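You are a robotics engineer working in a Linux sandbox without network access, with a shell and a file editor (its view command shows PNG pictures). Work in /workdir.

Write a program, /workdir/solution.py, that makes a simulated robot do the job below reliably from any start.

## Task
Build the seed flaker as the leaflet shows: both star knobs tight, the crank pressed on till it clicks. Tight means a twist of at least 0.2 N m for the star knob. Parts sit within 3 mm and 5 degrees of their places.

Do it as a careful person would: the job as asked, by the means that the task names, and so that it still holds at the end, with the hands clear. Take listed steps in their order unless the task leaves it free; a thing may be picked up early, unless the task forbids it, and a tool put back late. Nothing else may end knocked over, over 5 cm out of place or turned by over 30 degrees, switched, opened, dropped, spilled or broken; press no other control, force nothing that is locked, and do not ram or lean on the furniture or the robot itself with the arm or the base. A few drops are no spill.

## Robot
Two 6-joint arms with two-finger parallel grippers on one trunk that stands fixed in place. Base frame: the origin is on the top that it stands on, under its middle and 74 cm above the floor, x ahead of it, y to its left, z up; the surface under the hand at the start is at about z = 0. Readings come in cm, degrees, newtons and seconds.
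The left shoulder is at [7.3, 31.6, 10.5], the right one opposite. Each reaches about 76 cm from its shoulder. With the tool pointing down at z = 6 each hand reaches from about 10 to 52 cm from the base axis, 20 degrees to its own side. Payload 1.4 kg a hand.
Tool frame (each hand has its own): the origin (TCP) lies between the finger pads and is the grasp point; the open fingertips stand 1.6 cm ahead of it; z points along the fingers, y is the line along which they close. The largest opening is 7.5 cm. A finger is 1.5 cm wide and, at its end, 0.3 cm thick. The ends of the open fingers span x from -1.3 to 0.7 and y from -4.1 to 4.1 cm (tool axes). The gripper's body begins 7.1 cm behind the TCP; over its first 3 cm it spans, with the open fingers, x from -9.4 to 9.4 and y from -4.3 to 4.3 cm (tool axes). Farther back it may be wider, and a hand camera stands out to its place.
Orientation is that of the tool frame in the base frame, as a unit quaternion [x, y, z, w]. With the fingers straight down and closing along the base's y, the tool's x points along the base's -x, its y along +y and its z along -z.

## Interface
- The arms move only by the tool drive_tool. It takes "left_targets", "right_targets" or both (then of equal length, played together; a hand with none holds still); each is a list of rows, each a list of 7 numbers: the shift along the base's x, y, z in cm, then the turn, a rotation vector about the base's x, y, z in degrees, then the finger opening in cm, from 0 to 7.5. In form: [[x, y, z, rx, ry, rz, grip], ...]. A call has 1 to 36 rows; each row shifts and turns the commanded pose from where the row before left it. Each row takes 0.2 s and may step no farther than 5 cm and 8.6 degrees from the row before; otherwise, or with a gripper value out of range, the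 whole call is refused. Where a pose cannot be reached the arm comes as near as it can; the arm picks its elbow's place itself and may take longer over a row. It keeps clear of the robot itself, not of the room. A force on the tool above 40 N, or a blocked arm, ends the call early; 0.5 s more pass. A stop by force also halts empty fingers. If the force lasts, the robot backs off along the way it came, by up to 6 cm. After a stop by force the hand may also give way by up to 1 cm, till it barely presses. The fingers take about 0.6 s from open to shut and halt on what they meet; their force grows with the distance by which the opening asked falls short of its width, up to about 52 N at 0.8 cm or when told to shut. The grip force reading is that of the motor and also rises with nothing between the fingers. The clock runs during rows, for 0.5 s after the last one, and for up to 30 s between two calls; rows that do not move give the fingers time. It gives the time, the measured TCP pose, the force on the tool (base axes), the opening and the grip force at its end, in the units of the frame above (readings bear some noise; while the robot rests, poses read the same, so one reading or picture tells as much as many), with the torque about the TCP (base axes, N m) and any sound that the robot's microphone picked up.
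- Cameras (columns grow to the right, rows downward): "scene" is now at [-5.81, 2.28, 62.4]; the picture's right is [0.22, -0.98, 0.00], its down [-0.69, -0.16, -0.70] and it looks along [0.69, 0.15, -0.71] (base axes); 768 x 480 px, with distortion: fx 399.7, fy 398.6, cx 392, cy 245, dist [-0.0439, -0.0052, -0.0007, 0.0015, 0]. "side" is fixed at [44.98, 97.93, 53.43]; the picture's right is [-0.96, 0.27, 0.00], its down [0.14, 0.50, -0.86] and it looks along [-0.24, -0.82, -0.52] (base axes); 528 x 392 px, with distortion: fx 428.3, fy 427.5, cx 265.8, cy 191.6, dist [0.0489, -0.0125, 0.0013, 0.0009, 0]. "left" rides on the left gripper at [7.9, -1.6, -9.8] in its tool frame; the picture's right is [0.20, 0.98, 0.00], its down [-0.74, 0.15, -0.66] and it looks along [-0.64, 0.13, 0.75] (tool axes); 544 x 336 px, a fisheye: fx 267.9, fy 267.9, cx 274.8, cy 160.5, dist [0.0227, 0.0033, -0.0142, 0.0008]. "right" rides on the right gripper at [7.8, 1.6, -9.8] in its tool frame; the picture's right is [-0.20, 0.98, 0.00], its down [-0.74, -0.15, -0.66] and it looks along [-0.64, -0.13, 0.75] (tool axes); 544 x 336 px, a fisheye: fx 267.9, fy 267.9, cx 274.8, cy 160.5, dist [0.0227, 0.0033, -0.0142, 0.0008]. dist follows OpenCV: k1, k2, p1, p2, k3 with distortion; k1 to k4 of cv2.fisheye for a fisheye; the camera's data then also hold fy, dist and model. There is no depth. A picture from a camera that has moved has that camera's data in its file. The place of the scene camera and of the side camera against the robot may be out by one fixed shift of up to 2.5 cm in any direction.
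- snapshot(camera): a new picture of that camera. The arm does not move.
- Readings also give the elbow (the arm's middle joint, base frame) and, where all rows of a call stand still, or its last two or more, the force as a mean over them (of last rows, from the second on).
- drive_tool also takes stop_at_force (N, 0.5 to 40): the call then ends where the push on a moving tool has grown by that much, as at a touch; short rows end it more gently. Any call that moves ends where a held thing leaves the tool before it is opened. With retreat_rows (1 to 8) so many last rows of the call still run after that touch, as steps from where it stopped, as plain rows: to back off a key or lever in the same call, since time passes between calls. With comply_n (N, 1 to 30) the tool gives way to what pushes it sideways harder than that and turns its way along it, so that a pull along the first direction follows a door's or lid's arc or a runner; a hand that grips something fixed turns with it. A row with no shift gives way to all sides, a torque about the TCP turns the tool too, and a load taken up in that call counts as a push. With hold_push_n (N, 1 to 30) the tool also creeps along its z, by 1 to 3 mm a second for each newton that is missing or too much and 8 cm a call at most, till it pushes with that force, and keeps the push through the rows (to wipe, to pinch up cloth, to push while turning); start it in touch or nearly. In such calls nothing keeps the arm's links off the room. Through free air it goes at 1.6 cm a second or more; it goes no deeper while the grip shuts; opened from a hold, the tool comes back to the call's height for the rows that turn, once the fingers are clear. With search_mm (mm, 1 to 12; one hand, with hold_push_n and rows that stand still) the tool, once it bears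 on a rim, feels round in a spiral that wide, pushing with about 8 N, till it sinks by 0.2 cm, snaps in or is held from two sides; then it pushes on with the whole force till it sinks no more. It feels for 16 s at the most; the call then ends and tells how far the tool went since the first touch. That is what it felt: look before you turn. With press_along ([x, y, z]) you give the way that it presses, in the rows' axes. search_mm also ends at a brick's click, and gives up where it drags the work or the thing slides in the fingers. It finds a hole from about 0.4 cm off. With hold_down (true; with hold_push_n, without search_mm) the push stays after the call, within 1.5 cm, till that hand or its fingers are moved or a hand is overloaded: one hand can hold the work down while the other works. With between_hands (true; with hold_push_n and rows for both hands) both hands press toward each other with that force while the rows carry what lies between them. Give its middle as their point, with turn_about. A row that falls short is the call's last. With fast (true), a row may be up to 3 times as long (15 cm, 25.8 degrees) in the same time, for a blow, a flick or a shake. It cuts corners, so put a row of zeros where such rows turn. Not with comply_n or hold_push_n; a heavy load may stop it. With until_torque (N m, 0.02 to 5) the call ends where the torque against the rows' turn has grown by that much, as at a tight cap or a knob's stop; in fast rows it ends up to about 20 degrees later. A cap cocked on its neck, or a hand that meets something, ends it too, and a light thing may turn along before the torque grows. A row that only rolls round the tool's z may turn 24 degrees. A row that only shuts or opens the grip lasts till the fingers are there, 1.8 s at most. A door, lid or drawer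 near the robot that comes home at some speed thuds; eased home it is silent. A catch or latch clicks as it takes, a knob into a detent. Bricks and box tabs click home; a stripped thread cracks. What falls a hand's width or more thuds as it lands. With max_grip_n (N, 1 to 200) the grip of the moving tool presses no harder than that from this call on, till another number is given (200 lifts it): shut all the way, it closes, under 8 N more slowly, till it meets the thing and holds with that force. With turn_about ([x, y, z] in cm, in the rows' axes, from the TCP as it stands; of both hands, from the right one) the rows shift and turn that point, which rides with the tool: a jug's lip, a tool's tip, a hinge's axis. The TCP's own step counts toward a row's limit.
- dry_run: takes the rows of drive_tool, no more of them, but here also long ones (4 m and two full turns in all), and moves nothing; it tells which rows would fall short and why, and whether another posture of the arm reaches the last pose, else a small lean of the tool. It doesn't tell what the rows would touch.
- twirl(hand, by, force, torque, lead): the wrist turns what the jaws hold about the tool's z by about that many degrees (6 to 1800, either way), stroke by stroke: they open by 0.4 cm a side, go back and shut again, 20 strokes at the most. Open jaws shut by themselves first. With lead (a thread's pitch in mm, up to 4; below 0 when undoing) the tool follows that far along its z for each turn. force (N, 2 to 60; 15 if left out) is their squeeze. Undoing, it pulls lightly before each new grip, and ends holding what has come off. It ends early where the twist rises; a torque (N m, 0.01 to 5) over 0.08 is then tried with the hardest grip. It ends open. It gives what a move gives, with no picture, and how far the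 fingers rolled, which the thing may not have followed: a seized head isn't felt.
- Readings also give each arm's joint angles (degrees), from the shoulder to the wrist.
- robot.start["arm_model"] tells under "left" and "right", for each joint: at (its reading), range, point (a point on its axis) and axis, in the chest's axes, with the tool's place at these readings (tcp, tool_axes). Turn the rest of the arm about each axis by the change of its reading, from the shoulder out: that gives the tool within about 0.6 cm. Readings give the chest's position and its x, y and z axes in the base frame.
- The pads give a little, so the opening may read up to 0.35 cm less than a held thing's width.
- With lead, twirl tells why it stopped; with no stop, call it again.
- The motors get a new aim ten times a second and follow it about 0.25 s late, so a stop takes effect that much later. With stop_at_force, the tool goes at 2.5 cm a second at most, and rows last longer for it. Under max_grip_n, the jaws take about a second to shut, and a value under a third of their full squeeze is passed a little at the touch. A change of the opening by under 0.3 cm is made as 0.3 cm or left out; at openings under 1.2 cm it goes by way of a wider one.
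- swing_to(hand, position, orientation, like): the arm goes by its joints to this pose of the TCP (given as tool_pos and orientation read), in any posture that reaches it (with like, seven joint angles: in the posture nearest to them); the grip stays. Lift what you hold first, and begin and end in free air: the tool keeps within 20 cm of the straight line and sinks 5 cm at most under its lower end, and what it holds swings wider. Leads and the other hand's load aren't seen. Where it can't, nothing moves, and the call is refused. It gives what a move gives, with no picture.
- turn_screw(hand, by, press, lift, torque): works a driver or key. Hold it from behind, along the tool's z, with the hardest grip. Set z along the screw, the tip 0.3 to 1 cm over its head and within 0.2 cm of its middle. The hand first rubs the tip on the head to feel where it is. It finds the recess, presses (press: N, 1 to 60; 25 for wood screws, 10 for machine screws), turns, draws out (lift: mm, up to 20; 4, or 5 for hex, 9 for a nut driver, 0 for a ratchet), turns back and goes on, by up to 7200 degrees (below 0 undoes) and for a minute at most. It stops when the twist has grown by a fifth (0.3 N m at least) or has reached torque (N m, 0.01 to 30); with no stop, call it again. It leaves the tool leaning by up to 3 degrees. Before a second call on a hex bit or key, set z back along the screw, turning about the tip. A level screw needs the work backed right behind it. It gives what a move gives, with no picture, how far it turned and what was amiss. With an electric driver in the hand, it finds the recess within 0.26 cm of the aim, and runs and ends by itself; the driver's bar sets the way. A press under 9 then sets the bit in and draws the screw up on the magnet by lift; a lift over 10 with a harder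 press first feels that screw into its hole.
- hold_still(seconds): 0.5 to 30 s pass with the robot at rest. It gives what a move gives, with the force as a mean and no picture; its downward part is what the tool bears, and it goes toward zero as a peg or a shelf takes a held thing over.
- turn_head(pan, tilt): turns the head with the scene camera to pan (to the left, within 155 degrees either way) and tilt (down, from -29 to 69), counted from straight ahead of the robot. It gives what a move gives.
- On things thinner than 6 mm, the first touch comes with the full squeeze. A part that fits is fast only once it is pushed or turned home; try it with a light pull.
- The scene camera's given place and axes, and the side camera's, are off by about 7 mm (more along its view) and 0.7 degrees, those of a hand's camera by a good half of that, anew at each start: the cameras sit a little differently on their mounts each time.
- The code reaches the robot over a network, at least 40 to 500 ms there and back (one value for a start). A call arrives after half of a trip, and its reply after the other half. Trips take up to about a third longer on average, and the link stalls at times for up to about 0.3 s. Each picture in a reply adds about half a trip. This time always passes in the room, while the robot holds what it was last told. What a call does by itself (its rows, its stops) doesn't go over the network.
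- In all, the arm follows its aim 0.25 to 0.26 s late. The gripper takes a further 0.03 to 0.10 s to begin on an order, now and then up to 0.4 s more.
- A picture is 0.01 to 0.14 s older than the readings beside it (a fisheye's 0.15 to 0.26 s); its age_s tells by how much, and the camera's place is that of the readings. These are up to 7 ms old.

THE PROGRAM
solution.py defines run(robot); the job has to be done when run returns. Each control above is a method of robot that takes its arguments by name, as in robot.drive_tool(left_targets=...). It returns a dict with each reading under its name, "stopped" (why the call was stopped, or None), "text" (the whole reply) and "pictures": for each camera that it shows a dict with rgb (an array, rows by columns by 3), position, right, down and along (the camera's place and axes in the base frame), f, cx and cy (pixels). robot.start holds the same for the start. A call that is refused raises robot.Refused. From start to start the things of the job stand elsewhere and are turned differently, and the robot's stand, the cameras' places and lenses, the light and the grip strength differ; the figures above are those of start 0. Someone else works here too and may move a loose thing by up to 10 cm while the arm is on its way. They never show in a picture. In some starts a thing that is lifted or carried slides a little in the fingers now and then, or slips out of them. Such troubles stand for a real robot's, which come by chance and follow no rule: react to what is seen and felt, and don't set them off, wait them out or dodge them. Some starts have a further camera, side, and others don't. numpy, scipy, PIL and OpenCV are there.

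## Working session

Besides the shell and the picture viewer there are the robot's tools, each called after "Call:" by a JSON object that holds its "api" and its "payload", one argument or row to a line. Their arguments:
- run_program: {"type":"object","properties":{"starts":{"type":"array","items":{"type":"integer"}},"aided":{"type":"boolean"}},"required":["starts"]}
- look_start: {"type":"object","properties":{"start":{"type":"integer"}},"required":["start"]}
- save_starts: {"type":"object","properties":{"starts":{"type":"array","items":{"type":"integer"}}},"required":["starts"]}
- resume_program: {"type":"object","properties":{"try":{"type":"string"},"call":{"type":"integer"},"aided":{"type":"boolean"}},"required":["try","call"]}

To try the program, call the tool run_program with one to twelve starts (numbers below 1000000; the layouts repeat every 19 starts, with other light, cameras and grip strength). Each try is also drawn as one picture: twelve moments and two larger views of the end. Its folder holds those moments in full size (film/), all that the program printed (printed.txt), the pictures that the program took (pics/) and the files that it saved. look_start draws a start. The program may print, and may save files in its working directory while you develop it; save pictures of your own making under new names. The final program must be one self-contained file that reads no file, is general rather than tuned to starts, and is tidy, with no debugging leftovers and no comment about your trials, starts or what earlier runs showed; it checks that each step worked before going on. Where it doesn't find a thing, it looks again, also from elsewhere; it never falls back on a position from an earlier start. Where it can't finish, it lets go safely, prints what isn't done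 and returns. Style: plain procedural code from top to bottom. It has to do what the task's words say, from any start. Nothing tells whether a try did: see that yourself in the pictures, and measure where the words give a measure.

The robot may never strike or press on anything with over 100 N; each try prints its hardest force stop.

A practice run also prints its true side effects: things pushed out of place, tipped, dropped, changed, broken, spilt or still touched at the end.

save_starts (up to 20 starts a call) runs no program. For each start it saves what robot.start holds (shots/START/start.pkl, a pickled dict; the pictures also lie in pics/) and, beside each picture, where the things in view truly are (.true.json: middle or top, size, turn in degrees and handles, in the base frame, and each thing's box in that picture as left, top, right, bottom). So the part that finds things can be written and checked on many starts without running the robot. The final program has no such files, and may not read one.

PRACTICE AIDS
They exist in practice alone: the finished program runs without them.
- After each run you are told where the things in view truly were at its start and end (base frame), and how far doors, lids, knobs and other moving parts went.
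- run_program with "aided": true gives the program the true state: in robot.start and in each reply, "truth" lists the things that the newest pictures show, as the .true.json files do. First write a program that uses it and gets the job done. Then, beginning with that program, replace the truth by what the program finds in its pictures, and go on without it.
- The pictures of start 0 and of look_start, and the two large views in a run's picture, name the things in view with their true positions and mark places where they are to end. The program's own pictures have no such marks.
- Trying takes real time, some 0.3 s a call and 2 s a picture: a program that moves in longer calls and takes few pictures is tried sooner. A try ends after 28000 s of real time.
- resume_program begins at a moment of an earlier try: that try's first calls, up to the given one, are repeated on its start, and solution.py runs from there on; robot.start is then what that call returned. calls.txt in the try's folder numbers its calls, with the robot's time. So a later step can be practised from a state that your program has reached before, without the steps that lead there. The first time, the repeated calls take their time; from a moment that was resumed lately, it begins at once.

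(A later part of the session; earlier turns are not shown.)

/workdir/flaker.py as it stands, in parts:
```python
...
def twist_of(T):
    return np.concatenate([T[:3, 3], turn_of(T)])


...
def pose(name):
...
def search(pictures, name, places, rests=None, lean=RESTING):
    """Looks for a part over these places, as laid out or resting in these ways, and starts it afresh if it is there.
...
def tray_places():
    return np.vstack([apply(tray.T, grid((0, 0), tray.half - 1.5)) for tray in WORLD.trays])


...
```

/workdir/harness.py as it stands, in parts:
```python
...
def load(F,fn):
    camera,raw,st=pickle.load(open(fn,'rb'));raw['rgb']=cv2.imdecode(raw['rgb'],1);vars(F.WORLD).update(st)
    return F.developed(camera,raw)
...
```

```bash
cd /workdir; cat > t23.py <<'E'
import sys,harness,flaker as F,numpy as np,pickle,glob
# replays the survey's search offline
run=sys.argv[1];last=int(sys.argv[2]);names=sys.argv[3:]
ns=[int(f[-8:-4]) for f in sorted(glob.glob(f'runs/{run}/st/*.pkl')) if int(f[-8:-4])<=last]
ps=[harness.load(F,f'runs/{run}/st/{n:04d}.pkl') for n in ns]
scene=ps[0];pics=ps[1:]
# state at the next picture
nxt=[int(f[-8:-4]) for f in sorted(glob.glob(f'runs/{run}/st/*.pkl')) if int(f[-8:-4])>last][0]
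harness.load(F,f'runs/{run}/st/{nxt:04d}.pkl')
for i,p in enumerate(pics): p.eye=f'picture {i}'
print(sorted(F.WORLD.found))
for n in sorted(F.WORLD.found): print(n,F.twist_of(F.pose(n)))
ev=F.evidence
def evidence(p,name):
    m,f=ev(p,name)
    if f is not None: print('   ',p.eye,F.twist_of(F.pose(name)),'m%.2f q%.2f c%.2f s%.0f a%.0f'%(m,f.quality,f.colour,f.surprise,f.amount))
    return m,f
F.evidence=evidence
for n in names:
    print(n,F.search(pics+[scene],n,F.tray_places()))
E
python3 t23.py 044_start51 23 "side 1" | cut -c1-130 | awk 'NR<16 || ($0 ~ /m[0-9]/) || ($0 ~ / 4[0-9]\.[0-9]* +(3[5-9]|4[0-9])\./) || /^side/' | head -90
```

```text
['block 1', 'block 2', 'block 3', 'block 4', 'crank', 'drawer', 'foot', 'hopper', 'knob 1', 'knob 2', 'lid', 'long roller', 'panel
block 1 [25.83 38.12  0.4  -0.04 -0.06 83.2 ]
block 2 [25.73 43.97  0.45 -0.05 -0.01 86.3 ]
block 3 [31.84 38.1   0.37 -0.   -0.1  87.78]
block 4 [31.85 43.88  0.36 -0.02 -0.09 85.38]
crank [ 39.01   2.02   1.48   0.02  -0.14 -90.56]
drawer [ 39.18 -11.5    0.36   0.51  -0.31 -90.44]
foot [ 36.49  22.14   0.02  -0.11   0.04 178.63]
hopper [ 42.84 -26.35   0.37  -0.1   -0.02  -0.13]
knob 1 [ 24.29 -24.52   0.43  -0.02   0.01   0.38]
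knob 2 [ 33.69 -13.3    0.42   0.     0.01   0.02]
lid [ 33.11 -22.52   0.41  -0.16  -0.1    0.  ]
long roller [ 24.9   -3.4    1.98   0.07   0.07 -90.3 ]
panel 1 [40.98 55.26  0.36  0.07 -0.08 90.06]
short roller [31.6  -3.46  1.98  0.11 -0.11 89.78]
    picture 1 [  49.34   38.47    0.4     0.      0.   -103.85] m0.06 q0.61 c0.70 s5 a17
    picture 1 [  47.34   39.      0.4     0.      0.   -103.85] m-0.37 q0.56 c0.58 s5 a16
    picture 1 [  41.87   40.6     0.4     0.      0.   -103.85] m-0.14 q0.61 c0.56 s1 a15
    picture 1 [  35.4    42.21    0.4     0.      0.   -103.85] m0.15 q0.62 c0.69 s2 a17
    picture 1 [35.4  42.21  0.4   0.    0.   76.15] m0.38 q0.61 c0.86 s2 a21
    picture 1 [48.32 37.48  0.4   0.    0.   76.15] m0.24 q0.58 c0.96 s2 a26
    picture 1 [44.34 38.55  0.4   0.    0.   76.15] m0.38 q0.61 c0.93 s1 a20
    picture 1 [  48.34   38.48    0.4     0.      0.   -110.77] m0.57 q0.67 c0.89 s3 a18
    picture 2 [ 43.03  49.58   0.4    0.     0.   145.38] m2.22 q0.89 c0.98 s2 a37
    picture 2 [ 42.    48.1    0.4    0.     0.   145.38] m2.25 q0.89 c0.98 s1 a37
    picture 2 [ 48.16  56.99   0.4    0.     0.   145.38] m1.64 q0.82 c0.97 s0 a30
    picture 2 [ 49.7   59.46   0.4    0.     0.   145.38] m1.70 q0.84 c0.98 s0 a28
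    picture 2 [ 42.52  49.09   0.4    0.     0.   -34.62] m1.79 q0.86 c0.98 s1 a28
    picture 2 [ 40.47  46.12   0.4    0.     0.   145.38] m1.93 q0.83 c0.96 s0 a39
    picture 2 [ 46.62  55.02   0.4    0.     0.   -34.62] m0.87 q0.70 c0.97 s0 a24
    picture 2 [ 44.05  50.56   0.4    0.     0.   152.31] m2.09 q0.90 c0.98 s4 a34
    picture 3 [ 43.35  39.57   0.4    0.     0.   -96.92] m-0.28 q0.46 c0.88 s1 a19
    picture 3 [ 48.34  38.98   0.4    0.     0.   -96.92] m-0.04 q0.52 c0.92 s1 a33
    picture 3 [ 44.46  45.55   0.4    0.     0.   -90.  ] m0.77 q0.76 c0.98 s1 a10
    picture 3 [43.96 45.56  0.4   0.    0.   96.92] m1.89 q0.85 c0.98 s2 a33
    picture 5 [45.4  42.04  0.4   0.    0.   83.08] m0.99 q0.72 c0.93 s3 a27
    picture 5 [ 48.45  44.98   0.4    0.     0.   138.46] m0.40 q0.65 c0.98 s3 a12
    picture 5 [ 46.45  45.02   0.4    0.     0.   -41.54] m0.96 q0.77 c0.98 s1 a15
    picture 5 [ 44.91  43.04   0.4    0.     0.   -41.54] m1.10 q0.79 c0.98 s0 a16
    picture 5 [44.38 41.05  0.4   0.    0.   96.92] m0.88 q0.71 c0.91 s2 a23
    picture 5 [ 48.45  44.98   0.4    0.     0.   -41.54] m0.69 q0.71 c0.98 s4 a16
    picture 5 [46.93 44.01  0.4   0.    0.   83.08] m0.60 q0.66 c0.98 s2 a22
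    picture 5 [ 49.39  41.47   0.4    0.     0.   -48.46] m0.54 q0.64 c0.94 s2 a22
    picture 6 [44.42 43.55  0.4   0.    0.   62.31] m0.53 q0.66 c0.98 s1 a15
    picture 6 [43.89 41.56  0.4   0.    0.   62.31] m0.93 q0.78 c0.98 s1 a14
    picture 6 [43.37 40.57  0.4   0.    0.   76.15] m1.31 q0.87 c0.98 s0 a14
    picture 6 [ 48.41  42.48   0.4    0.     0.   -20.77] m1.21 q0.83 c0.98 s1 a15
    picture 6 [ 47.88  40.99   0.4    0.     0.   -20.77] m1.14 q0.79 c0.97 s1 a18
    picture 6 [ 47.35  39.5    0.4    0.     0.   -20.77] m1.17 q0.80 c0.93 s1 a18
    picture 6 [ 43.5   48.07   0.4    0.     0.   -13.84] m0.90 q0.74 c0.98 s0 a16
    picture 6 [ 48.94  44.47   0.4    0.     0.   -20.77] m1.37 q0.86 c0.98 s1 a17
    scene eye [ 43.46  45.57   0.4    0.     0.   -90.  ] m1.01 q0.72 c0.98 s0 a26
    scene eye [43.46 45.57  0.4   0.    0.   90.  ] m1.11 q0.74 c0.98 s0 a26
    scene eye [ 43.36  40.07   0.4    0.     0.   -90.  ] m0.27 q0.57 c0.98 s0 a26
    scene eye [43.36 40.07  0.4   0.    0.   90.  ] m0.20 q0.56 c0.98 s0 a26
    scene eye [ 44.38  41.05   0.4    0.     0.   131.54] m0.15 q0.56 c0.98 s2 a20
    scene eye [ 43.89  41.56   0.4    0.     0.   -55.38] m0.17 q0.58 c0.98 s5 a23
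    scene eye [ 44.91  43.04   0.4    0.     0.   -55.38] m0.30 q0.58 c0.98 s1 a23
    scene eye [ 45.91  42.53   0.4    0.     0.   138.46] m-0.02 q0.52 c0.93 s1 a18
    picture 1 [ 42.14  48.54   0.4    0.     0.   145.28] m-2.19 q0.37 c0.35 s2 a33
    picture 3 [ 42.14  48.54   0.4    0.     0.   145.28] m-2.48 q0.42 c0.13 s2 a31
    picture 5 [ 42.14  48.54   0.4    0.     0.   145.28] m0.93 q0.92 c0.96 s0 a5
    picture 6 [ 42.14  48.54   0.4    0.     0.   145.28] m0.27 q0.65 c0.97 s2 a5
    scene eye [ 42.14  48.54   0.4    0.     0.   145.28] m-0.77 q0.37 c0.89 s5 a20
    picture 1 [ 42.55  49.13   0.4    0.     0.   145.29] m-2.18 q0.43 c0.22 s1 a32
    picture 3 [ 42.55  49.13   0.4    0.     0.   145.29] m-2.65 q0.41 c0.13 s3 a33
    picture 5 [ 42.55  49.13   0.4    0.     0.   145.29] m0.88 q0.90 c0.96 s0 a5
    picture 6 [ 42.55  49.13   0.4    0.     0.   145.29] m0.16 q0.61 c0.98 s4 a5
    scene eye [ 42.55  49.13   0.4    0.     0.   145.29] m-0.88 q0.36 c0.87 s7 a21
    picture 5 [ 43.59  50.64   0.4    0.     0.   145.34] m0.64 q0.80 c0.96 s0 a5
    picture 1 [ 40.44  46.1    0.4    0.     0.   145.31] m-2.06 q0.44 c0.32 s6 a36
    picture 3 [ 40.44  46.1    0.4    0.     0.   145.31] m-3.15 q0.39 c0.12 s15 a35
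    picture 5 [ 40.44  46.1    0.4    0.     0.   145.31] m0.55 q0.76 c0.97 s0 a5
    picture 6 [ 40.44  46.1    0.4    0.     0.   145.31] m0.17 q0.60 c0.96 s1 a5
    scene eye [ 40.44  46.1    0.4    0.     0.   145.31] m-0.44 q0.43 c0.89 s1 a22
    picture 1 [43.61 45.68  0.4   0.    0.   93.13] m1.19 q0.78 c0.93 s3 a24
    picture 2 [43.61 45.68  0.4   0.    0.   93.13] m0.23 q0.57 c0.91 s3 a38
    picture 6 [43.61 45.68  0.4   0.    0.   93.13] m0.53 q0.70 c0.98 s0 a9
    scene eye [43.61 45.68  0.4   0.    0.   93.13] m0.98 q0.72 c0.98 s2 a26
    picture 1 [ 42.36  48.87   0.4    0.     0.   -34.77] m-1.49 q0.45 c0.39 s5 a26
    picture 3 [ 42.36  48.87   0.4    0.     0.   -34.77] m-2.17 q0.44 c0.13 s1 a27
    picture 5 [ 42.36  48.87   0.4    0.     0.   -34.77] m0.91 q0.88 c0.96 s0 a6
    picture 6 [ 42.36  48.87   0.4    0.     0.   -34.77] m0.05 q0.55 c0.97 s1 a5
    scene eye [ 42.36  48.87   0.4    0.     0.   -34.77] m-1.83 q0.43 c0.26 s12 a20
    picture 6 [ 49.74  59.54   0.4    0.     0.   145.24] m0.03 q0.54 c0.98 s1 a7
side 1 4.677045042588908
```

```bash
cd /workdir; cat t22.py; python3 t22.py runs/044_start51/ck_t393.pkl "panel 2" left; cat src/50_motion.py | sed -n '1,140p'
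```

```text
import pickle,sys,numpy as np,flaker as F,time
np.set_printoptions(precision=2,suppress=True,linewidth=170)
n,st=pickle.load(open(sys.argv[1],'rb'));vars(F.WORLD).update(st);W=F.WORLD
name=sys.argv[2];hand=sys.argv[3];W.found.add(name)
print(F.twist_of(F.pose(name)),W.arms[hand].points[0],[(t.T[:2,3],t.half) for t in W.trays])
ar=F.surroundings(hand,[name],[]);names=sorted(W.found-{name})
for g in F.GRASPS[F.kind_of(name)]:
    t=F.pose(name)@g.T;q=F.motors_for(hand,t);c=F.clearances(hand,q,ar,g.width+g.spare)
    print(q.round(),F.motors_for(hand,F.at(z=5)@t)[2].round(),'%.2f'%F.ease(hand,[t,F.at(z=5)@t]),c[:3],names[c[3:].argmin()],c[3:].min().round(2))
print([(h,g.cost,i) for h,g,i in F.carries(name,F.pose(name),F.seat_goals(name))])
[47.35 46.16  0.39  0.03 -0.11 83.62] [ 6.   30.    6.43] [(array([36., 48.]), array([15.5, 14.3])), (array([ 35.75, -12.75]), array([15.5, 16.8]))]
[-22.  49.  49.  81. 100.  64.] 23.0 -1.00 [ 4.02 -2.61  4.5 ] block 1 4.5
[-18.  43.  60.  72. 109.  67.] 45.0 4.90 [ 3.94 -2.34  4.5 ] block 1 4.5
[-15.  38.  69.  64. 119.  69.] 57.0 7.30 [ 3.88 -2.05  4.5 ] block 1 4.5
[-11.  36.  77.  57. 129.  71.] 66.0 8.06 [ 3.85 -1.74  4.5 ] block 1 4.5
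[ -19.   49.   50.   89.   82. -113.] 25.0 -1.00 [ 4.02 -2.35  4.5 ] block 1 4.5
[ -22.   59.   31.  103.   73. -117.] 14.0 -1.00 [ 3.94 -2.49  4.5 ] block 1 4.5
[ -25.   69.   14.  117.   66. -123.] 14.0 -1.00 [ 3.37 -1.33  4.5 ] block 1 4.5
[ -28.   71.   14.  123.   59. -129.] 14.0 -1.00 [2.77 0.42 4.5 ] block 1 4.5
[-20.  47.  53.  79. 100.  66.] 32.0 -1.00 [ 4.01 -2.52  4.5 ] block 1 4.5
[-17.  42.  63.  71. 109.  68.] 48.0 5.25 [ 3.93 -2.26  4.5 ] block 1 4.5
[-13.  38.  71.  64. 119.  70.] 59.0 7.39 [ 3.88 -1.97  4.5 ] block 1 4.5
[-10.  35.  77.  58. 129.  72.] 67.0 8.10 [ 3.84 -1.66  4.5 ] block 1 4.5
[ -17.   47.   53.   87.   82. -112.] 33.0 -1.00 [ 4.02 -2.26  4.5 ] block 1 4.5
[ -21.   55.   38.  100.   73. -116.] 14.0 -1.00 [ 3.94 -2.42  4.5 ] block 1 4.5
[ -24.   69.   14.  117.   65. -122.] 14.0 -1.00 [ 3.59 -1.79  4.5 ] block 1 4.5
[ -27.   71.   14.  123.   58. -128.] 14.0 -1.00 [ 2.98 -0.08  4.5 ] block 1 4.5
[-23.  51.  45.  82. 100.  63.] 14.0 -1.00 [ 4.02 -2.69  4.5 ] block 1 4.5
[-19.  44.  58.  72. 109.  65.] 42.0 -1.00 [ 3.94 -2.43  4.5 ] block 1 4.5
[-16.  39.  68.  64. 119.  67.] 55.0 7.18 [ 3.88 -2.13  4.5 ] block 1 4.5
[-12.  36.  76.  56. 128.  69.] 65.0 8.02 [ 3.85 -1.82  4.5 ] block 1 4.5
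[ -20.   51.   46.   91.   82. -114.] 14.0 -1.00 [ 4.02 -2.43  4.5 ] block 1 4.5
[ -23.   67.   14.  112.   74. -119.] 14.0 -1.00 [ 3.92 -2.53  4.5 ] block 1 4.5
[ -27.   69.   14.  117.   66. -124.] 14.0 -1.00 [ 3.15 -0.86  4.5 ] block 1 4.5
[ -29.   72.   14.  123.   59. -130.] 14.0 -1.00 [2.57 0.93 4.5 ] block 1 4.5
[]
# ------------------------------------------------------------------------------------------ moving
# Goals are motor angles. The joints trail their aims by an amount that is learnt on the way, and
# they stop at the same place only when they come in the same way: that is what settle is for.

BACK_OFF = np.array([1.8, -1.8, -1.8, 1.8, 1.8, 1.8])
EASING = (1, 1, 0.5, 0.25, 0.12, 0.06, 0.025, 0, 0)
FRICTION = np.array([0.25, 0.5, 0.35, 0.35, 0.35, 0.25])
MOST_LAG = np.array([1.6, 1.6, 1.6, 3.5, 3.5, 3.5])
STIFFNESS = np.array([1.4, 1.4, 1.4, 0.175, 0.175, 0.175])
WEIGHTS = {"foot": 10, "side": 1.2, "long": 3.8, "short": 3.7, "block": 0.5, "panel": 0.3, "top": 0.8, "knob": 0.1,
           "crank": 0.8, "drawer": 1.2, "hopper": 1.3, "lid": 0.3}
PITCH = np.array([0, 1, 1, 1, 0, 0])
MAST = np.array([[0, 0, z, 2.5 if z else 6] for z in range(0, 60, 4)], float)


def other(hand):
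    return HANDS[hand == "left"]


def must(stopped, doing):
    if stopped:
        raise Trouble(f"an arm was stopped while {doing}: {stopped}")


def rows_to(arm, aims):
    rows = []
    for aim in aims:
        step = np.concatenate([aim[:3, 3] - arm.aim[:3, 3], turn_of(aim[:3, :3] @ arm.aim[:3, :3].T)])
        count = int(max(norm(step[:3]) / 4.9, norm(step[3:]) / 8.5)) + 1
        rows += [[float(x) for x in step / count] + [float(arm.grip)]] * count
        arm.aim = aim
    return rows


def drive(hand, aims, **options):
    """Sends the tool through these aims, a row each; tells why it stopped, or None."""
    arm = WORLD.arms[hand]
    rows = rows_to(arm, aims)
    for first in range(0, len(rows), 36):
        reply = note(WORLD.robot.drive_tool(**{hand + "_targets": rows[first:first + 36]}, **options))
        stopped = reply["stopped"] or next((key for key in reply if "out of reach" in key), None)
        if stopped:
            arm.aim, arm.planned = read_tool(reply, hand), arm.q
            WORLD.adrift |= set(HANDS) - {hand} if reply["stopped"] else {hand}
            return stopped
    return None


def yielding(arm, q, force, point):
    """By how much the soft joints give way to a force (N) on a point of the tool."""
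    T, points, axes = chain(arm, q + arm.errors[:6])
    return np.cross(axes, apply(T, point) - points) @ force / 100 / STIFFNESS


def play(hand, path, push=np.zeros(3), point=UP, **options):
    """Runs through these motor angles, bearing the load and pushing with a force at a point of the tool.

    A joint that turns against the way in which it settles is given its friction's worth more.
    """
    arm, aims, load = WORLD.arms[hand], [], load_of(hand)
    weight, middle = (WEIGHTS[kind_of(arm.holds)], apply(load[1], load[0]["middle"])) if load else (0, UP)
    for q in path:
        arm.course = np.where(np.abs(q - arm.planned) > 0.02, np.sign(q - arm.planned) + np.sign(BACK_OFF), arm.course)
        arm.planned = q
        extra = yielding(arm, q, weight * UP, middle) + yielding(arm, q, push, point) + arm.course * FRICTION
        aims.append(chain(arm, q - arm.lag + extra)[0])
    return drive(hand, aims, **options)


def set_grip(hand, width):
    arm = WORLD.arms[hand]
    arm.grip = float(np.clip(width, 0, 7.5))
    drive(hand, [arm.aim])
    return arm.width


def surroundings(hand, skip=(), other_at=None):
    """What that hand has to keep clear of: the parts, and the other arm as it stands or at given angles."""
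    skip = set(skip) | {WORLD.arms[hand].holds}
    bodies = [(shape_of(name), pose(name), 0) for name in sorted(WORLD.found - skip)] + list(WORLD.unknown.values())
    balls = [MAST]
    for q in [WORLD.arms[other(hand)].q] if other_at is None else other_at:
        bodies += [(shape, T, 1.0)
                   for shape, T in gripper_bodies(true_tool(other(hand), q), WORLD.arms[other(hand)].width)]
        balls.append(link_balls(other(hand), q))
    middles = np.array([apply(T, shape["middle"]) for shape, T, _ in bodies]).reshape(-1, 3)
    return bodies, middles, np.array([shape["radius"] for shape, _, _ in bodies]), np.vstack(balls)


def room_at(points):
    """How far points are from what stands round the trays: leaflet, jars, wall, wall shelf and cloth."""
    rear = max([tray.T[0, 3] + tray.half[0] for tray in WORLD.trays], default=55)
    right = min([tray.T[1, 3] - tray.half[1] for tray in WORLD.trays], default=-25)
    x, y, z = (points - (rear, right, 0)).T
    return np.min([1 + 0.45 * z - x, 7 - x, y + 26, np.maximum(x + 42, 50 - z), np.maximum(y + 6, z - 6)], axis=0)


def clearances(hand, q, around, width=None, load=None):
    """How far the arm and its load (shape, pose in the tool) are from the floor, the room, the robot and each body."""
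    bodies, middles, radii, balls = around
    tool, links = true_tool(hand, q), link_balls(hand, q)
    own = gripper_bodies(tool, WORLD.arms[hand].width if width is None else width)
    own += [(load[0], tool @ load[1])] if load else []
    fixed = [((links[5:, 2] - links[5:, 3]).min(), (room_at(links[5:, :3]) - links[5:, 3]).min(),
              (norm(links[:, None, :3] - balls[:, :3], axis=2) - links[:, 3:] - balls[:, 3]).min() + 1.5)]
    rooms, near = np.full(len(bodies), FAR), np.vstack([balls, links[:4]])
    for i in np.nonzero((norm(links[5:, None, :3] - middles, axis=2) - links[5:, 3:] - radii).min(0) < FAR)[0]:
        shape, T, _ = bodies[i]
        rooms[i] = min(FAR, (distance_to(shape, apply(inv(T), links[5:, :3])) - links[5:, 3]).min() + 1)
    for shape, T in own:
        points = apply(T, shape["points"])
        fixed.append(((points[:, 2] - floor_under(points) * (3 if load else 1)).min(), room_at(points).min(),
                      (distance_to(shape, apply(inv(T), near[:, :3])) - near[:, 3]).min() + 1))
        for i in np.nonzero(distance_to(shape, apply(inv(T), middles)) - radii < rooms)[0]:
            rooms[i] = min(rooms[i], gap(shape, T, *bodies[i][:2]) - bodies[i][2])
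    return np.r_[np.minimum(np.min(fixed, axis=0), FAR), rooms]


def clearance(*arguments, **options):
    return clearances(*arguments, **options).min()


def load_of(hand):
    name = WORLD.arms[hand].holds
    return name and (shape_of(name), relative(name, hand))


def sweep(hand, a, b):
    """About how far any point of the hand or its load goes from a to b."""
    arm = WORLD.arms[hand]
    A, B = chain(arm, a)[0], chain(arm, b)[0]
    return norm(A[:3, 3] - B[:3, 3]) + 0.2 * norm(turn_of(inv(A) @ B)) + 0.03 * norm(a - b)


def route(hand, goal, around):
    """Motor angles to go through on a clear way to goal, and how much room that way leaves.

    The way is found on a road map whose roads are checked as needed.
    """
    start, load, dice = WORLD.arms[hand].q, load_of(hand), WORLD.dice
```

```bash
cd /workdir; cat src/70_places.py
```

```text
# ----------------------------------------------------------------------------- grasps and places

def pinches(point, azimuth, width, spare, tilts, best=20, cost=0):
    """Grasps from above whose pads meet at point; spare is how much wider the fingers open for them."""
    return [SimpleNamespace(T=tool_at(point, azimuth + turn, tilt) @ at(z=-1), width=width, spare=spare,
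                            cost=cost + abs(tilt - best) / 10, final=True) for turn, tilt in product((0, 180), tilts)]


def altered(grasp, **changes):
    return SimpleNamespace(**{**vars(grasp), **changes})


def all_round(grasps, turns):
    return [altered(grasp, T=at(yaw=turn) @ grasp.T) for grasp, turn in product(grasps, turns)]


CLOCK = range(0, 360, 30)
STROKE, THREAD, TIGHT = 110, 0.1, 0.34
GRASPS = {"foot": pinches((0, 0, 2.05), 90, 6.48, 1.0, (10, 20), 10),
          "side": [grasp for y in (0, -3, 3)
                   for grasp in pinches((0, y, 9.6), 90, 1.4, 2.2, (0, 10, 20, 30), 10, 2 * abs(y))],
          "long": pinches((0, 0, 0.2), 0, 3.18, 1.6, (10, 20, 30)),
          "short": pinches((0, 0, 0.2), 0, 3.18, 1.6, (10, 20, 30)),
          "block": pinches((0, 0, 2.35), 90, 2.06, 1.6, (0, 10, 20, 30), 10),
          "panel": [grasp for x in (0, -1.2, 1.2)
                    for grasp in pinches((x, 0, 4.7), 0, 0.4, 2.2, (10, 20, 30, 40), 20, 5 * abs(x))],
          "top": all_round(pinches((3.3, 0, 0.7), 90, 3.8, 1.2, (10, 20, 30))
                           + pinches((0, 3.1, 0.7), 0, 3.4, 1.2, (10, 20, 30)), (0, 180)),
          "knob": all_round(pinches((0, 0, 1.0), 0, 2.55, 2.0, (10, 16), 10), CLOCK[:6]),
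          "crank": pinches((1.8, 2.8, 0.3), 90, 0.49, 1.6, (0, 15, 30))
          + pinches((1.8, 2.8, -0.3), 90, 0.49, 1.6, (150, 165, 180), 160),
          "drawer": [grasp for x in (-1.6, 1.6) for grasp in pinches((x, -0.1, 2.9), 0, 1.0, 2.0, (0, 15, 30), 10)],
          "hopper": all_round(pinches((0, 3.4, 6.3), 0, 0.3, 2.2, (10, 20, 30, 40)), CLOCK),
          "lid": all_round(pinches((0, 0, 2.4), 0, 2.02, 2.2, (10, 20, 30, 40)), CLOCK[:6])}


CLASPS = {"side": [((0, s * 3.5, 9.3), ALONG_Y, 2.59, 0.6) for s in (-1, 1)]
          + [((0, s * 3.6, 3), ALONG_X, 1.4, 2) for s in (-1, 1)],
          "block": [((0, 0, 0.45), ALONG_X, 1.38, 1.8), ((0, 0, 0.45), ALONG_Y, 0.98, 1.8), ((0, 0, 1.5), at(), 3, 1.6),
                    ((0, 0, 2.25), ALONG_X, 2.06, 1.6), ((0, 0, 2.25), ALONG_Y, 1.57, 1.6)],
          "panel": [((x, y, 3), at(), 6, 1.4) for x, y in product((-2.7, 2.7), (-0.4, -0.22, 0.22, 0.4))],
          "knob": [((0, 0, 0.85), at(yaw=turn) @ ALONG_X, 2.55, 2) for turn in CLOCK[:6]],
          "crank": [((1.8, 4.0, 0), at(), 1.8, 1.8)] + [(point, axis, 2.1, 1.8) for point, axis
                                                        in product(((4.0, 5.47, 0), (0.7, 0, 0)), (at(), ALONG_Y))],
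          "drawer": [((0, 5, 1.7), ALONG_X, 6.4, 1.1), ((0, -1.7, 2.02), at(), 1.25, 1.8)]
          + [((s * 2.5, 5, 1.69), at(), 3.37, 1.8) for s in (-1, 1)],
          "hopper": [((0, 0, 1.7), at(yaw=turn) @ ALONG_X, 4.05, 1.8) for turn in CLOCK[:6]],
          "lid": [((0, 0, -0.1), at(yaw=turn) @ ALONG_X, 6.05, 1.4) for turn in CLOCK[:6]]}


@cache
def rescues(kind):
    """Grasps for a part that has fallen over, from all round the lines in CLASPS: (point, z along it, width, spare)."""
    grasps = [SimpleNamespace(T=at(*point) @ axis @ turned(z=angle) @ turned(x=flip) @ at(z=-1),
                              width=width, spare=spare, cost=0, final=False)
              for (point, axis, width, spare), angle, flip
              in product(CLASPS.get(kind, []), range(0, 360, 10), (90, -90))]
    return [grasp for grasp in grasps
            if all(gap(*body, SHAPES[kind], at()) > 0.18 for body in gripper_bodies(grasp.T, grasp.width + 0.7))]


def pushes(name):
    """Poses of shut fingers that push a part along its way in: on the drawer's knob, else on the part's top."""
    top, grasps = shape_of(name)["points"][:, 2].max(), GRASPS[kind_of(name)]
    poses = [at(z=top - apply(grasp.T, 1.55 * UP)[2]) @ grasp.T for grasp in grasps]
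    if name == "drawer":
        poses = [at(0, -2.5, 1.3) @ turned(x=back) @ tool_at((0, 0, 0), azimuth, tilt) @ at(z=-1.55)
                 for back, azimuth, tilt in product((20, 30), (0, 180), (-22, -12, 15))]
    return [altered(grasps[0], T=T, width=0, spare=0, cost=0) for T in poses]


def place(seats, holders, feelers, entry, slack=0.04, hover=0.25, way=UP, spare=1.0, short=0.0, bite=0.3):
    """Where a part belongs.

    seats: its equally good poses in the foot's frame. holders: the parts that take it.
    feelers: its points that have to go in first, and slack: how far aside they may be.
    It comes in against way, goes in from entry on, waits hover before that and is let go short of its seat,
    by opening the fingers by spare.
    """
    return SimpleNamespace(seats=seats, holders=holders, feelers=np.array(feelers, float), entry=entry, slack=slack,
                           hover=hover, way=np.array(way, float), spare=spare, short=short, bite=bite)


def turns_of(seat, turns=(0, 180)):
    return [seat @ at(yaw=turn) for turn in turns]


def places_of_parts():
    sides, axle, middle = ["side 1", "side 2"], [(-SIDE_X, 0, 0), (SIDE_X, 0, 0)], [(0, 0, 0)]
    rear = [seat for lean in (0, 15) for seat in turns_of(at(0, NOTCH_Y, AXLE_HEIGHT) @ turned(x=lean))]
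    front = [at(0, -NOTCH_Y, AXLE_HEIGHT) @ turned(x=lean) for lean in (25, 32)]
    places = {"short roller": place(rear, sides, axle, 3.92, 0.07, 1.4),
              "long roller": place(front, sides, axle, 3.92, 0.07, 1.4, spare=0.45, short=0.75),
              "top": place(turns_of(at(z=SIDE_TOP)), sides, axle, STUD_TIP - SIDE_TOP, 0.06, spare=0.8),
              "crank": place([at(6.5, -NOTCH_Y, AXLE_HEIGHT) @ turned(x=-turn) for turn in CLOCK],
                             ["long roller"], middle, 1.5, way=(1, 0, 0), spare=0.6),
              "drawer": place([at(0, -4.8, FOOT_TOP)], sides, corners((-3.2, 3.2), [9.58], [0]), 9.58, 0.07, 0.4,
                              (0, -1, 0), 0.8, 4.4),
              "hopper": place(turns_of(at(z=PLATE_TOP - 0.8), CLOCK), ["top"], middle, 0.8, 0.05),
              "lid": place(turns_of(at(z=PLATE_TOP + 5.51), CLOCK), ["hopper"], middle, 0.69, 0.08)}
    for i, s in ((1, -1), (2, 1)):
        side = f"side {i}"
        places[side] = place([at(s * SIDE_X, 0, SLOT_FLOOR, 90 + 90 * s)], ["foot"],
                             corners((-0.7, 0.7), (-4.8, 4.8), [0]), FOOT_TOP - SLOT_FLOOR)
        places[f"panel {i}"] = place(turns_of(at(0, -s * GROOVE_Y, 6.5)), sides, corners((-3.7, 3.7), [0], [0]), 6.0)
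        places[f"knob {i}"] = place(turns_of(at(s * SIDE_X, 0, PLATE_TOP), CLOCK), [side], middle,
                                    STUD_TIP - PLATE_TOP, bite=-0.3)
        for j, y in ((i, NOTCH_Y), (i + 2, -NOTCH_Y)):
            places[f"block {j}"] = place(turns_of(at(s * SIDE_X, y, SIDE_TOP - 3)), [side],
                                         corners((-0.7, 0.7), (-0.5, 0.5), [0]), 3.0, spare=0.8)
    return places


PLACES = places_of_parts()


def seat_pose(name, seat):
    """Where that seat truly is, by the poses of the parts that make it up."""
    holders, points = PLACES[name].holders, apply(seat, PLACES[name].feelers)
    nearest = [min(holders, key=lambda holder: norm(WORLD.seats[holder][:3, 3] - point)) for point in points]
    mates = np.array([apply(relative(holder, "foot") @ inv(WORLD.seats[holder]), point)
                      for holder, point in zip(nearest, points)])
    arms = (points - points.mean(0)) * (1, 1, 0)
    yaw = np.cross(arms, mates - points)[:, 2].sum() / ((arms ** 2).sum() + 1e-6) / RAD
    return pose("foot") @ at(*mates.mean(0), yaw) @ frame(-points.mean(0)) @ seat


def outward(name, distance):
    """The shift that draws a part so far out of its seat."""
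    return frame(pose("foot")[:3, :3] @ PLACES[name].way * distance)


def retreat(tool, distance):
    """The shift that draws open fingers off a part, as steeply upward as they allow."""
    way = UP - tool[2, 1] * tool[:3, 1]
    return frame(way / norm(way) * distance) if tool[2, 2] < -0.5 else frame(-tool[:3, 2] * distance)


def ease(hand, tools, elbow=0):
    """How comfortable the worst of these tool poses is; below zero if it won't do or bends the elbow too little."""
    worst = 9
    for tool in tools:
        q = motors_for(hand, tool)
        if joint_margin(hand, q) < 3 or q[2] < elbow:
            return -1
        out = norm(tool[:2, 3] - WORLD.arms[hand].points[0, :2])
        worst = min(worst, min(joint_margin(hand, q), 15) / 5 + min(q[2], 60) / 20 - out / 15 + 5)
    return worst


def has_room(hand, tool, around, width, least):
    """Whether the hand, opened that wide, is clear at that pose; its tips may touch the floor."""
    room = clearances(hand, motors_for(hand, tool), around, width)
    return room[0] > -0.15 and room[1:].min() > least


def carries(name, start, goals, hands=HANDS, grasps=None):
    """The ways, best first, in which a hand can take a part from start, or from mid-air, to one of the goals.

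    A goal is the poses that the part goes through there, the one where it is let go first.
    The more often a step has gone wrong, the more the order is left to chance.
    """
    options, spare = [], PLACES[name].spare
    for hand, grasp in product(hands, GRASPS[kind_of(name)] if grasps is None else grasps):
        taking, whim = 1, WORLD.dice.uniform(0, WORLD.mishaps)
        if start is not None:
            tool = start @ grasp.T
            taking = ease(hand, [tool, at(z=5) @ tool]) * (1 - tool[2, 2]) / 2 if tool[2, 2] < -0.55 else -1
        for i, goal in enumerate(goals if taking > 0 else ()):
            tools = [T @ grasp.T for T in goal]
            putting = ease(hand, tools + [retreat(tools[0], 3) @ tools[0]], 50 * (goal[0] is not start))
            if putting > 0 and tools[0][2, 2] < 0.1:
                options.append((grasp.cost + whim - 0.5 * taking - putting, hand, grasp, i))
    arounds, clear = {hand: surroundings(hand, [name], []) for hand in hands}, {}
    for _, hand, grasp, i in sorted(options, key=lambda option: option[0]):
        if (hand, id(grasp)) not in clear:
            width = grasp.width + grasp.spare
            clear[hand, id(grasp)] = start is None or has_room(hand, start @ grasp.T, arounds[hand], width, 0.15)
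        width = grasp.width + min(spare, grasp.spare)
        if clear[hand, id(grasp)] and all(has_room(hand, T @ grasp.T, arounds[hand], width, -0.06) for T in goals[i]):
            yield hand, grasp, i


def hands_gap(held, grasp):
    """How far two hands stay apart while one takes a part over from the other."""
    widths = (held.width + min(held.spare, 1), grasp.width), (held.width, grasp.width + grasp.spare)
    return min(gap(*a, *b) for giving, taking in widths
               for a, b in product(gripper_bodies(held.T, giving), gripper_bodies(grasp.T, taking)))


def meeting_pose(name, giver, held, grasp):
    """A pose in mid-air at which both hands can hold the part with these grasps, or None."""
    taker, options = other(giver), []
    for _ in range(3000):
        T = frame(WORLD.dice.uniform((18, -12, 16), (38, 10, 30)), WORLD.dice.normal(0, 120, 3))
        tools = [T @ held.T, T @ grasp.T]
        if (tools[0][1, 2] < tools[1][1, 2]) == (giver == "left") and max(tool[2, 2] for tool in tools) < 0.3:
            options.append((min(ease(hand, [tool, tool @ at(z=-4.5)]) for hand, tool in zip((giver, taker), tools)), T))
    around = surroundings(giver, other_at=[])
    for comfort, T in sorted(options, key=lambda option: -option[0])[:25]:
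        q = motors_for(giver, T @ held.T)
        if comfort > 0 and clearance(giver, q, around, held.width, (shape_of(name), inv(held.T))) > 3:
            if clearances(taker, motors_for(taker, T @ grasp.T), surroundings(taker, [name], [q]))[:-3].min() > 2:
                return T
    return None


def pass_for(name, giver, held, goals, known, least=0.3):
    """A grasp with which the other hand can take the part over and bring it to a goal, and where; or None."""
    if giver not in known:
        known[giver] = list({id(grasp): grasp for _, grasp, _ in carries(name, None, goals, [other(giver)])}.values())
    key = giver, held.T.tobytes(), least
    if key not in known:
        ranked = sorted(((hands_gap(held, grasp), rank, grasp) for rank, grasp in enumerate(known[giver])),
                        key=lambda option: 0.02 * option[1] - min(option[0], 1))
        ways = ((grasp, meeting_pose(name, giver, held, grasp)) for room, _, grasp in ranked[:4] if room > least)
        known[key] = next((way for way in ways if way[1] is not None), None)
    return known[key]


def lifts(name, start, goals, known):
    """The hands and grasps to take a part from start so that it gets to a goal, if need be by way of the other hand."""
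    for hand, grasp, _ in carries(name, start, goals):
        yield hand, grasp
    options = list(carries(name, start, [[start]], grasps=rescues(kind_of(name)))) if start[2, 2] < 0.9 else []
    for least, (hand, grasp, _) in product((0.8, 0.3), options):
        if pass_for(name, hand, grasp, goals, known, least):
            yield hand, grasp


def seat_goals(name):
    spot = PLACES[name]
    goals = [[outward(name, out) @ seat_pose(name, seat)
              for out in (spot.short, spot.entry + (1.5 if spot.way[2] else 3))]
             for seat in spot.seats]
    return [goal + [goal[0] @ at(yaw=-STROKE)] for goal in goals] if kind_of(name) == "knob" else goals
```

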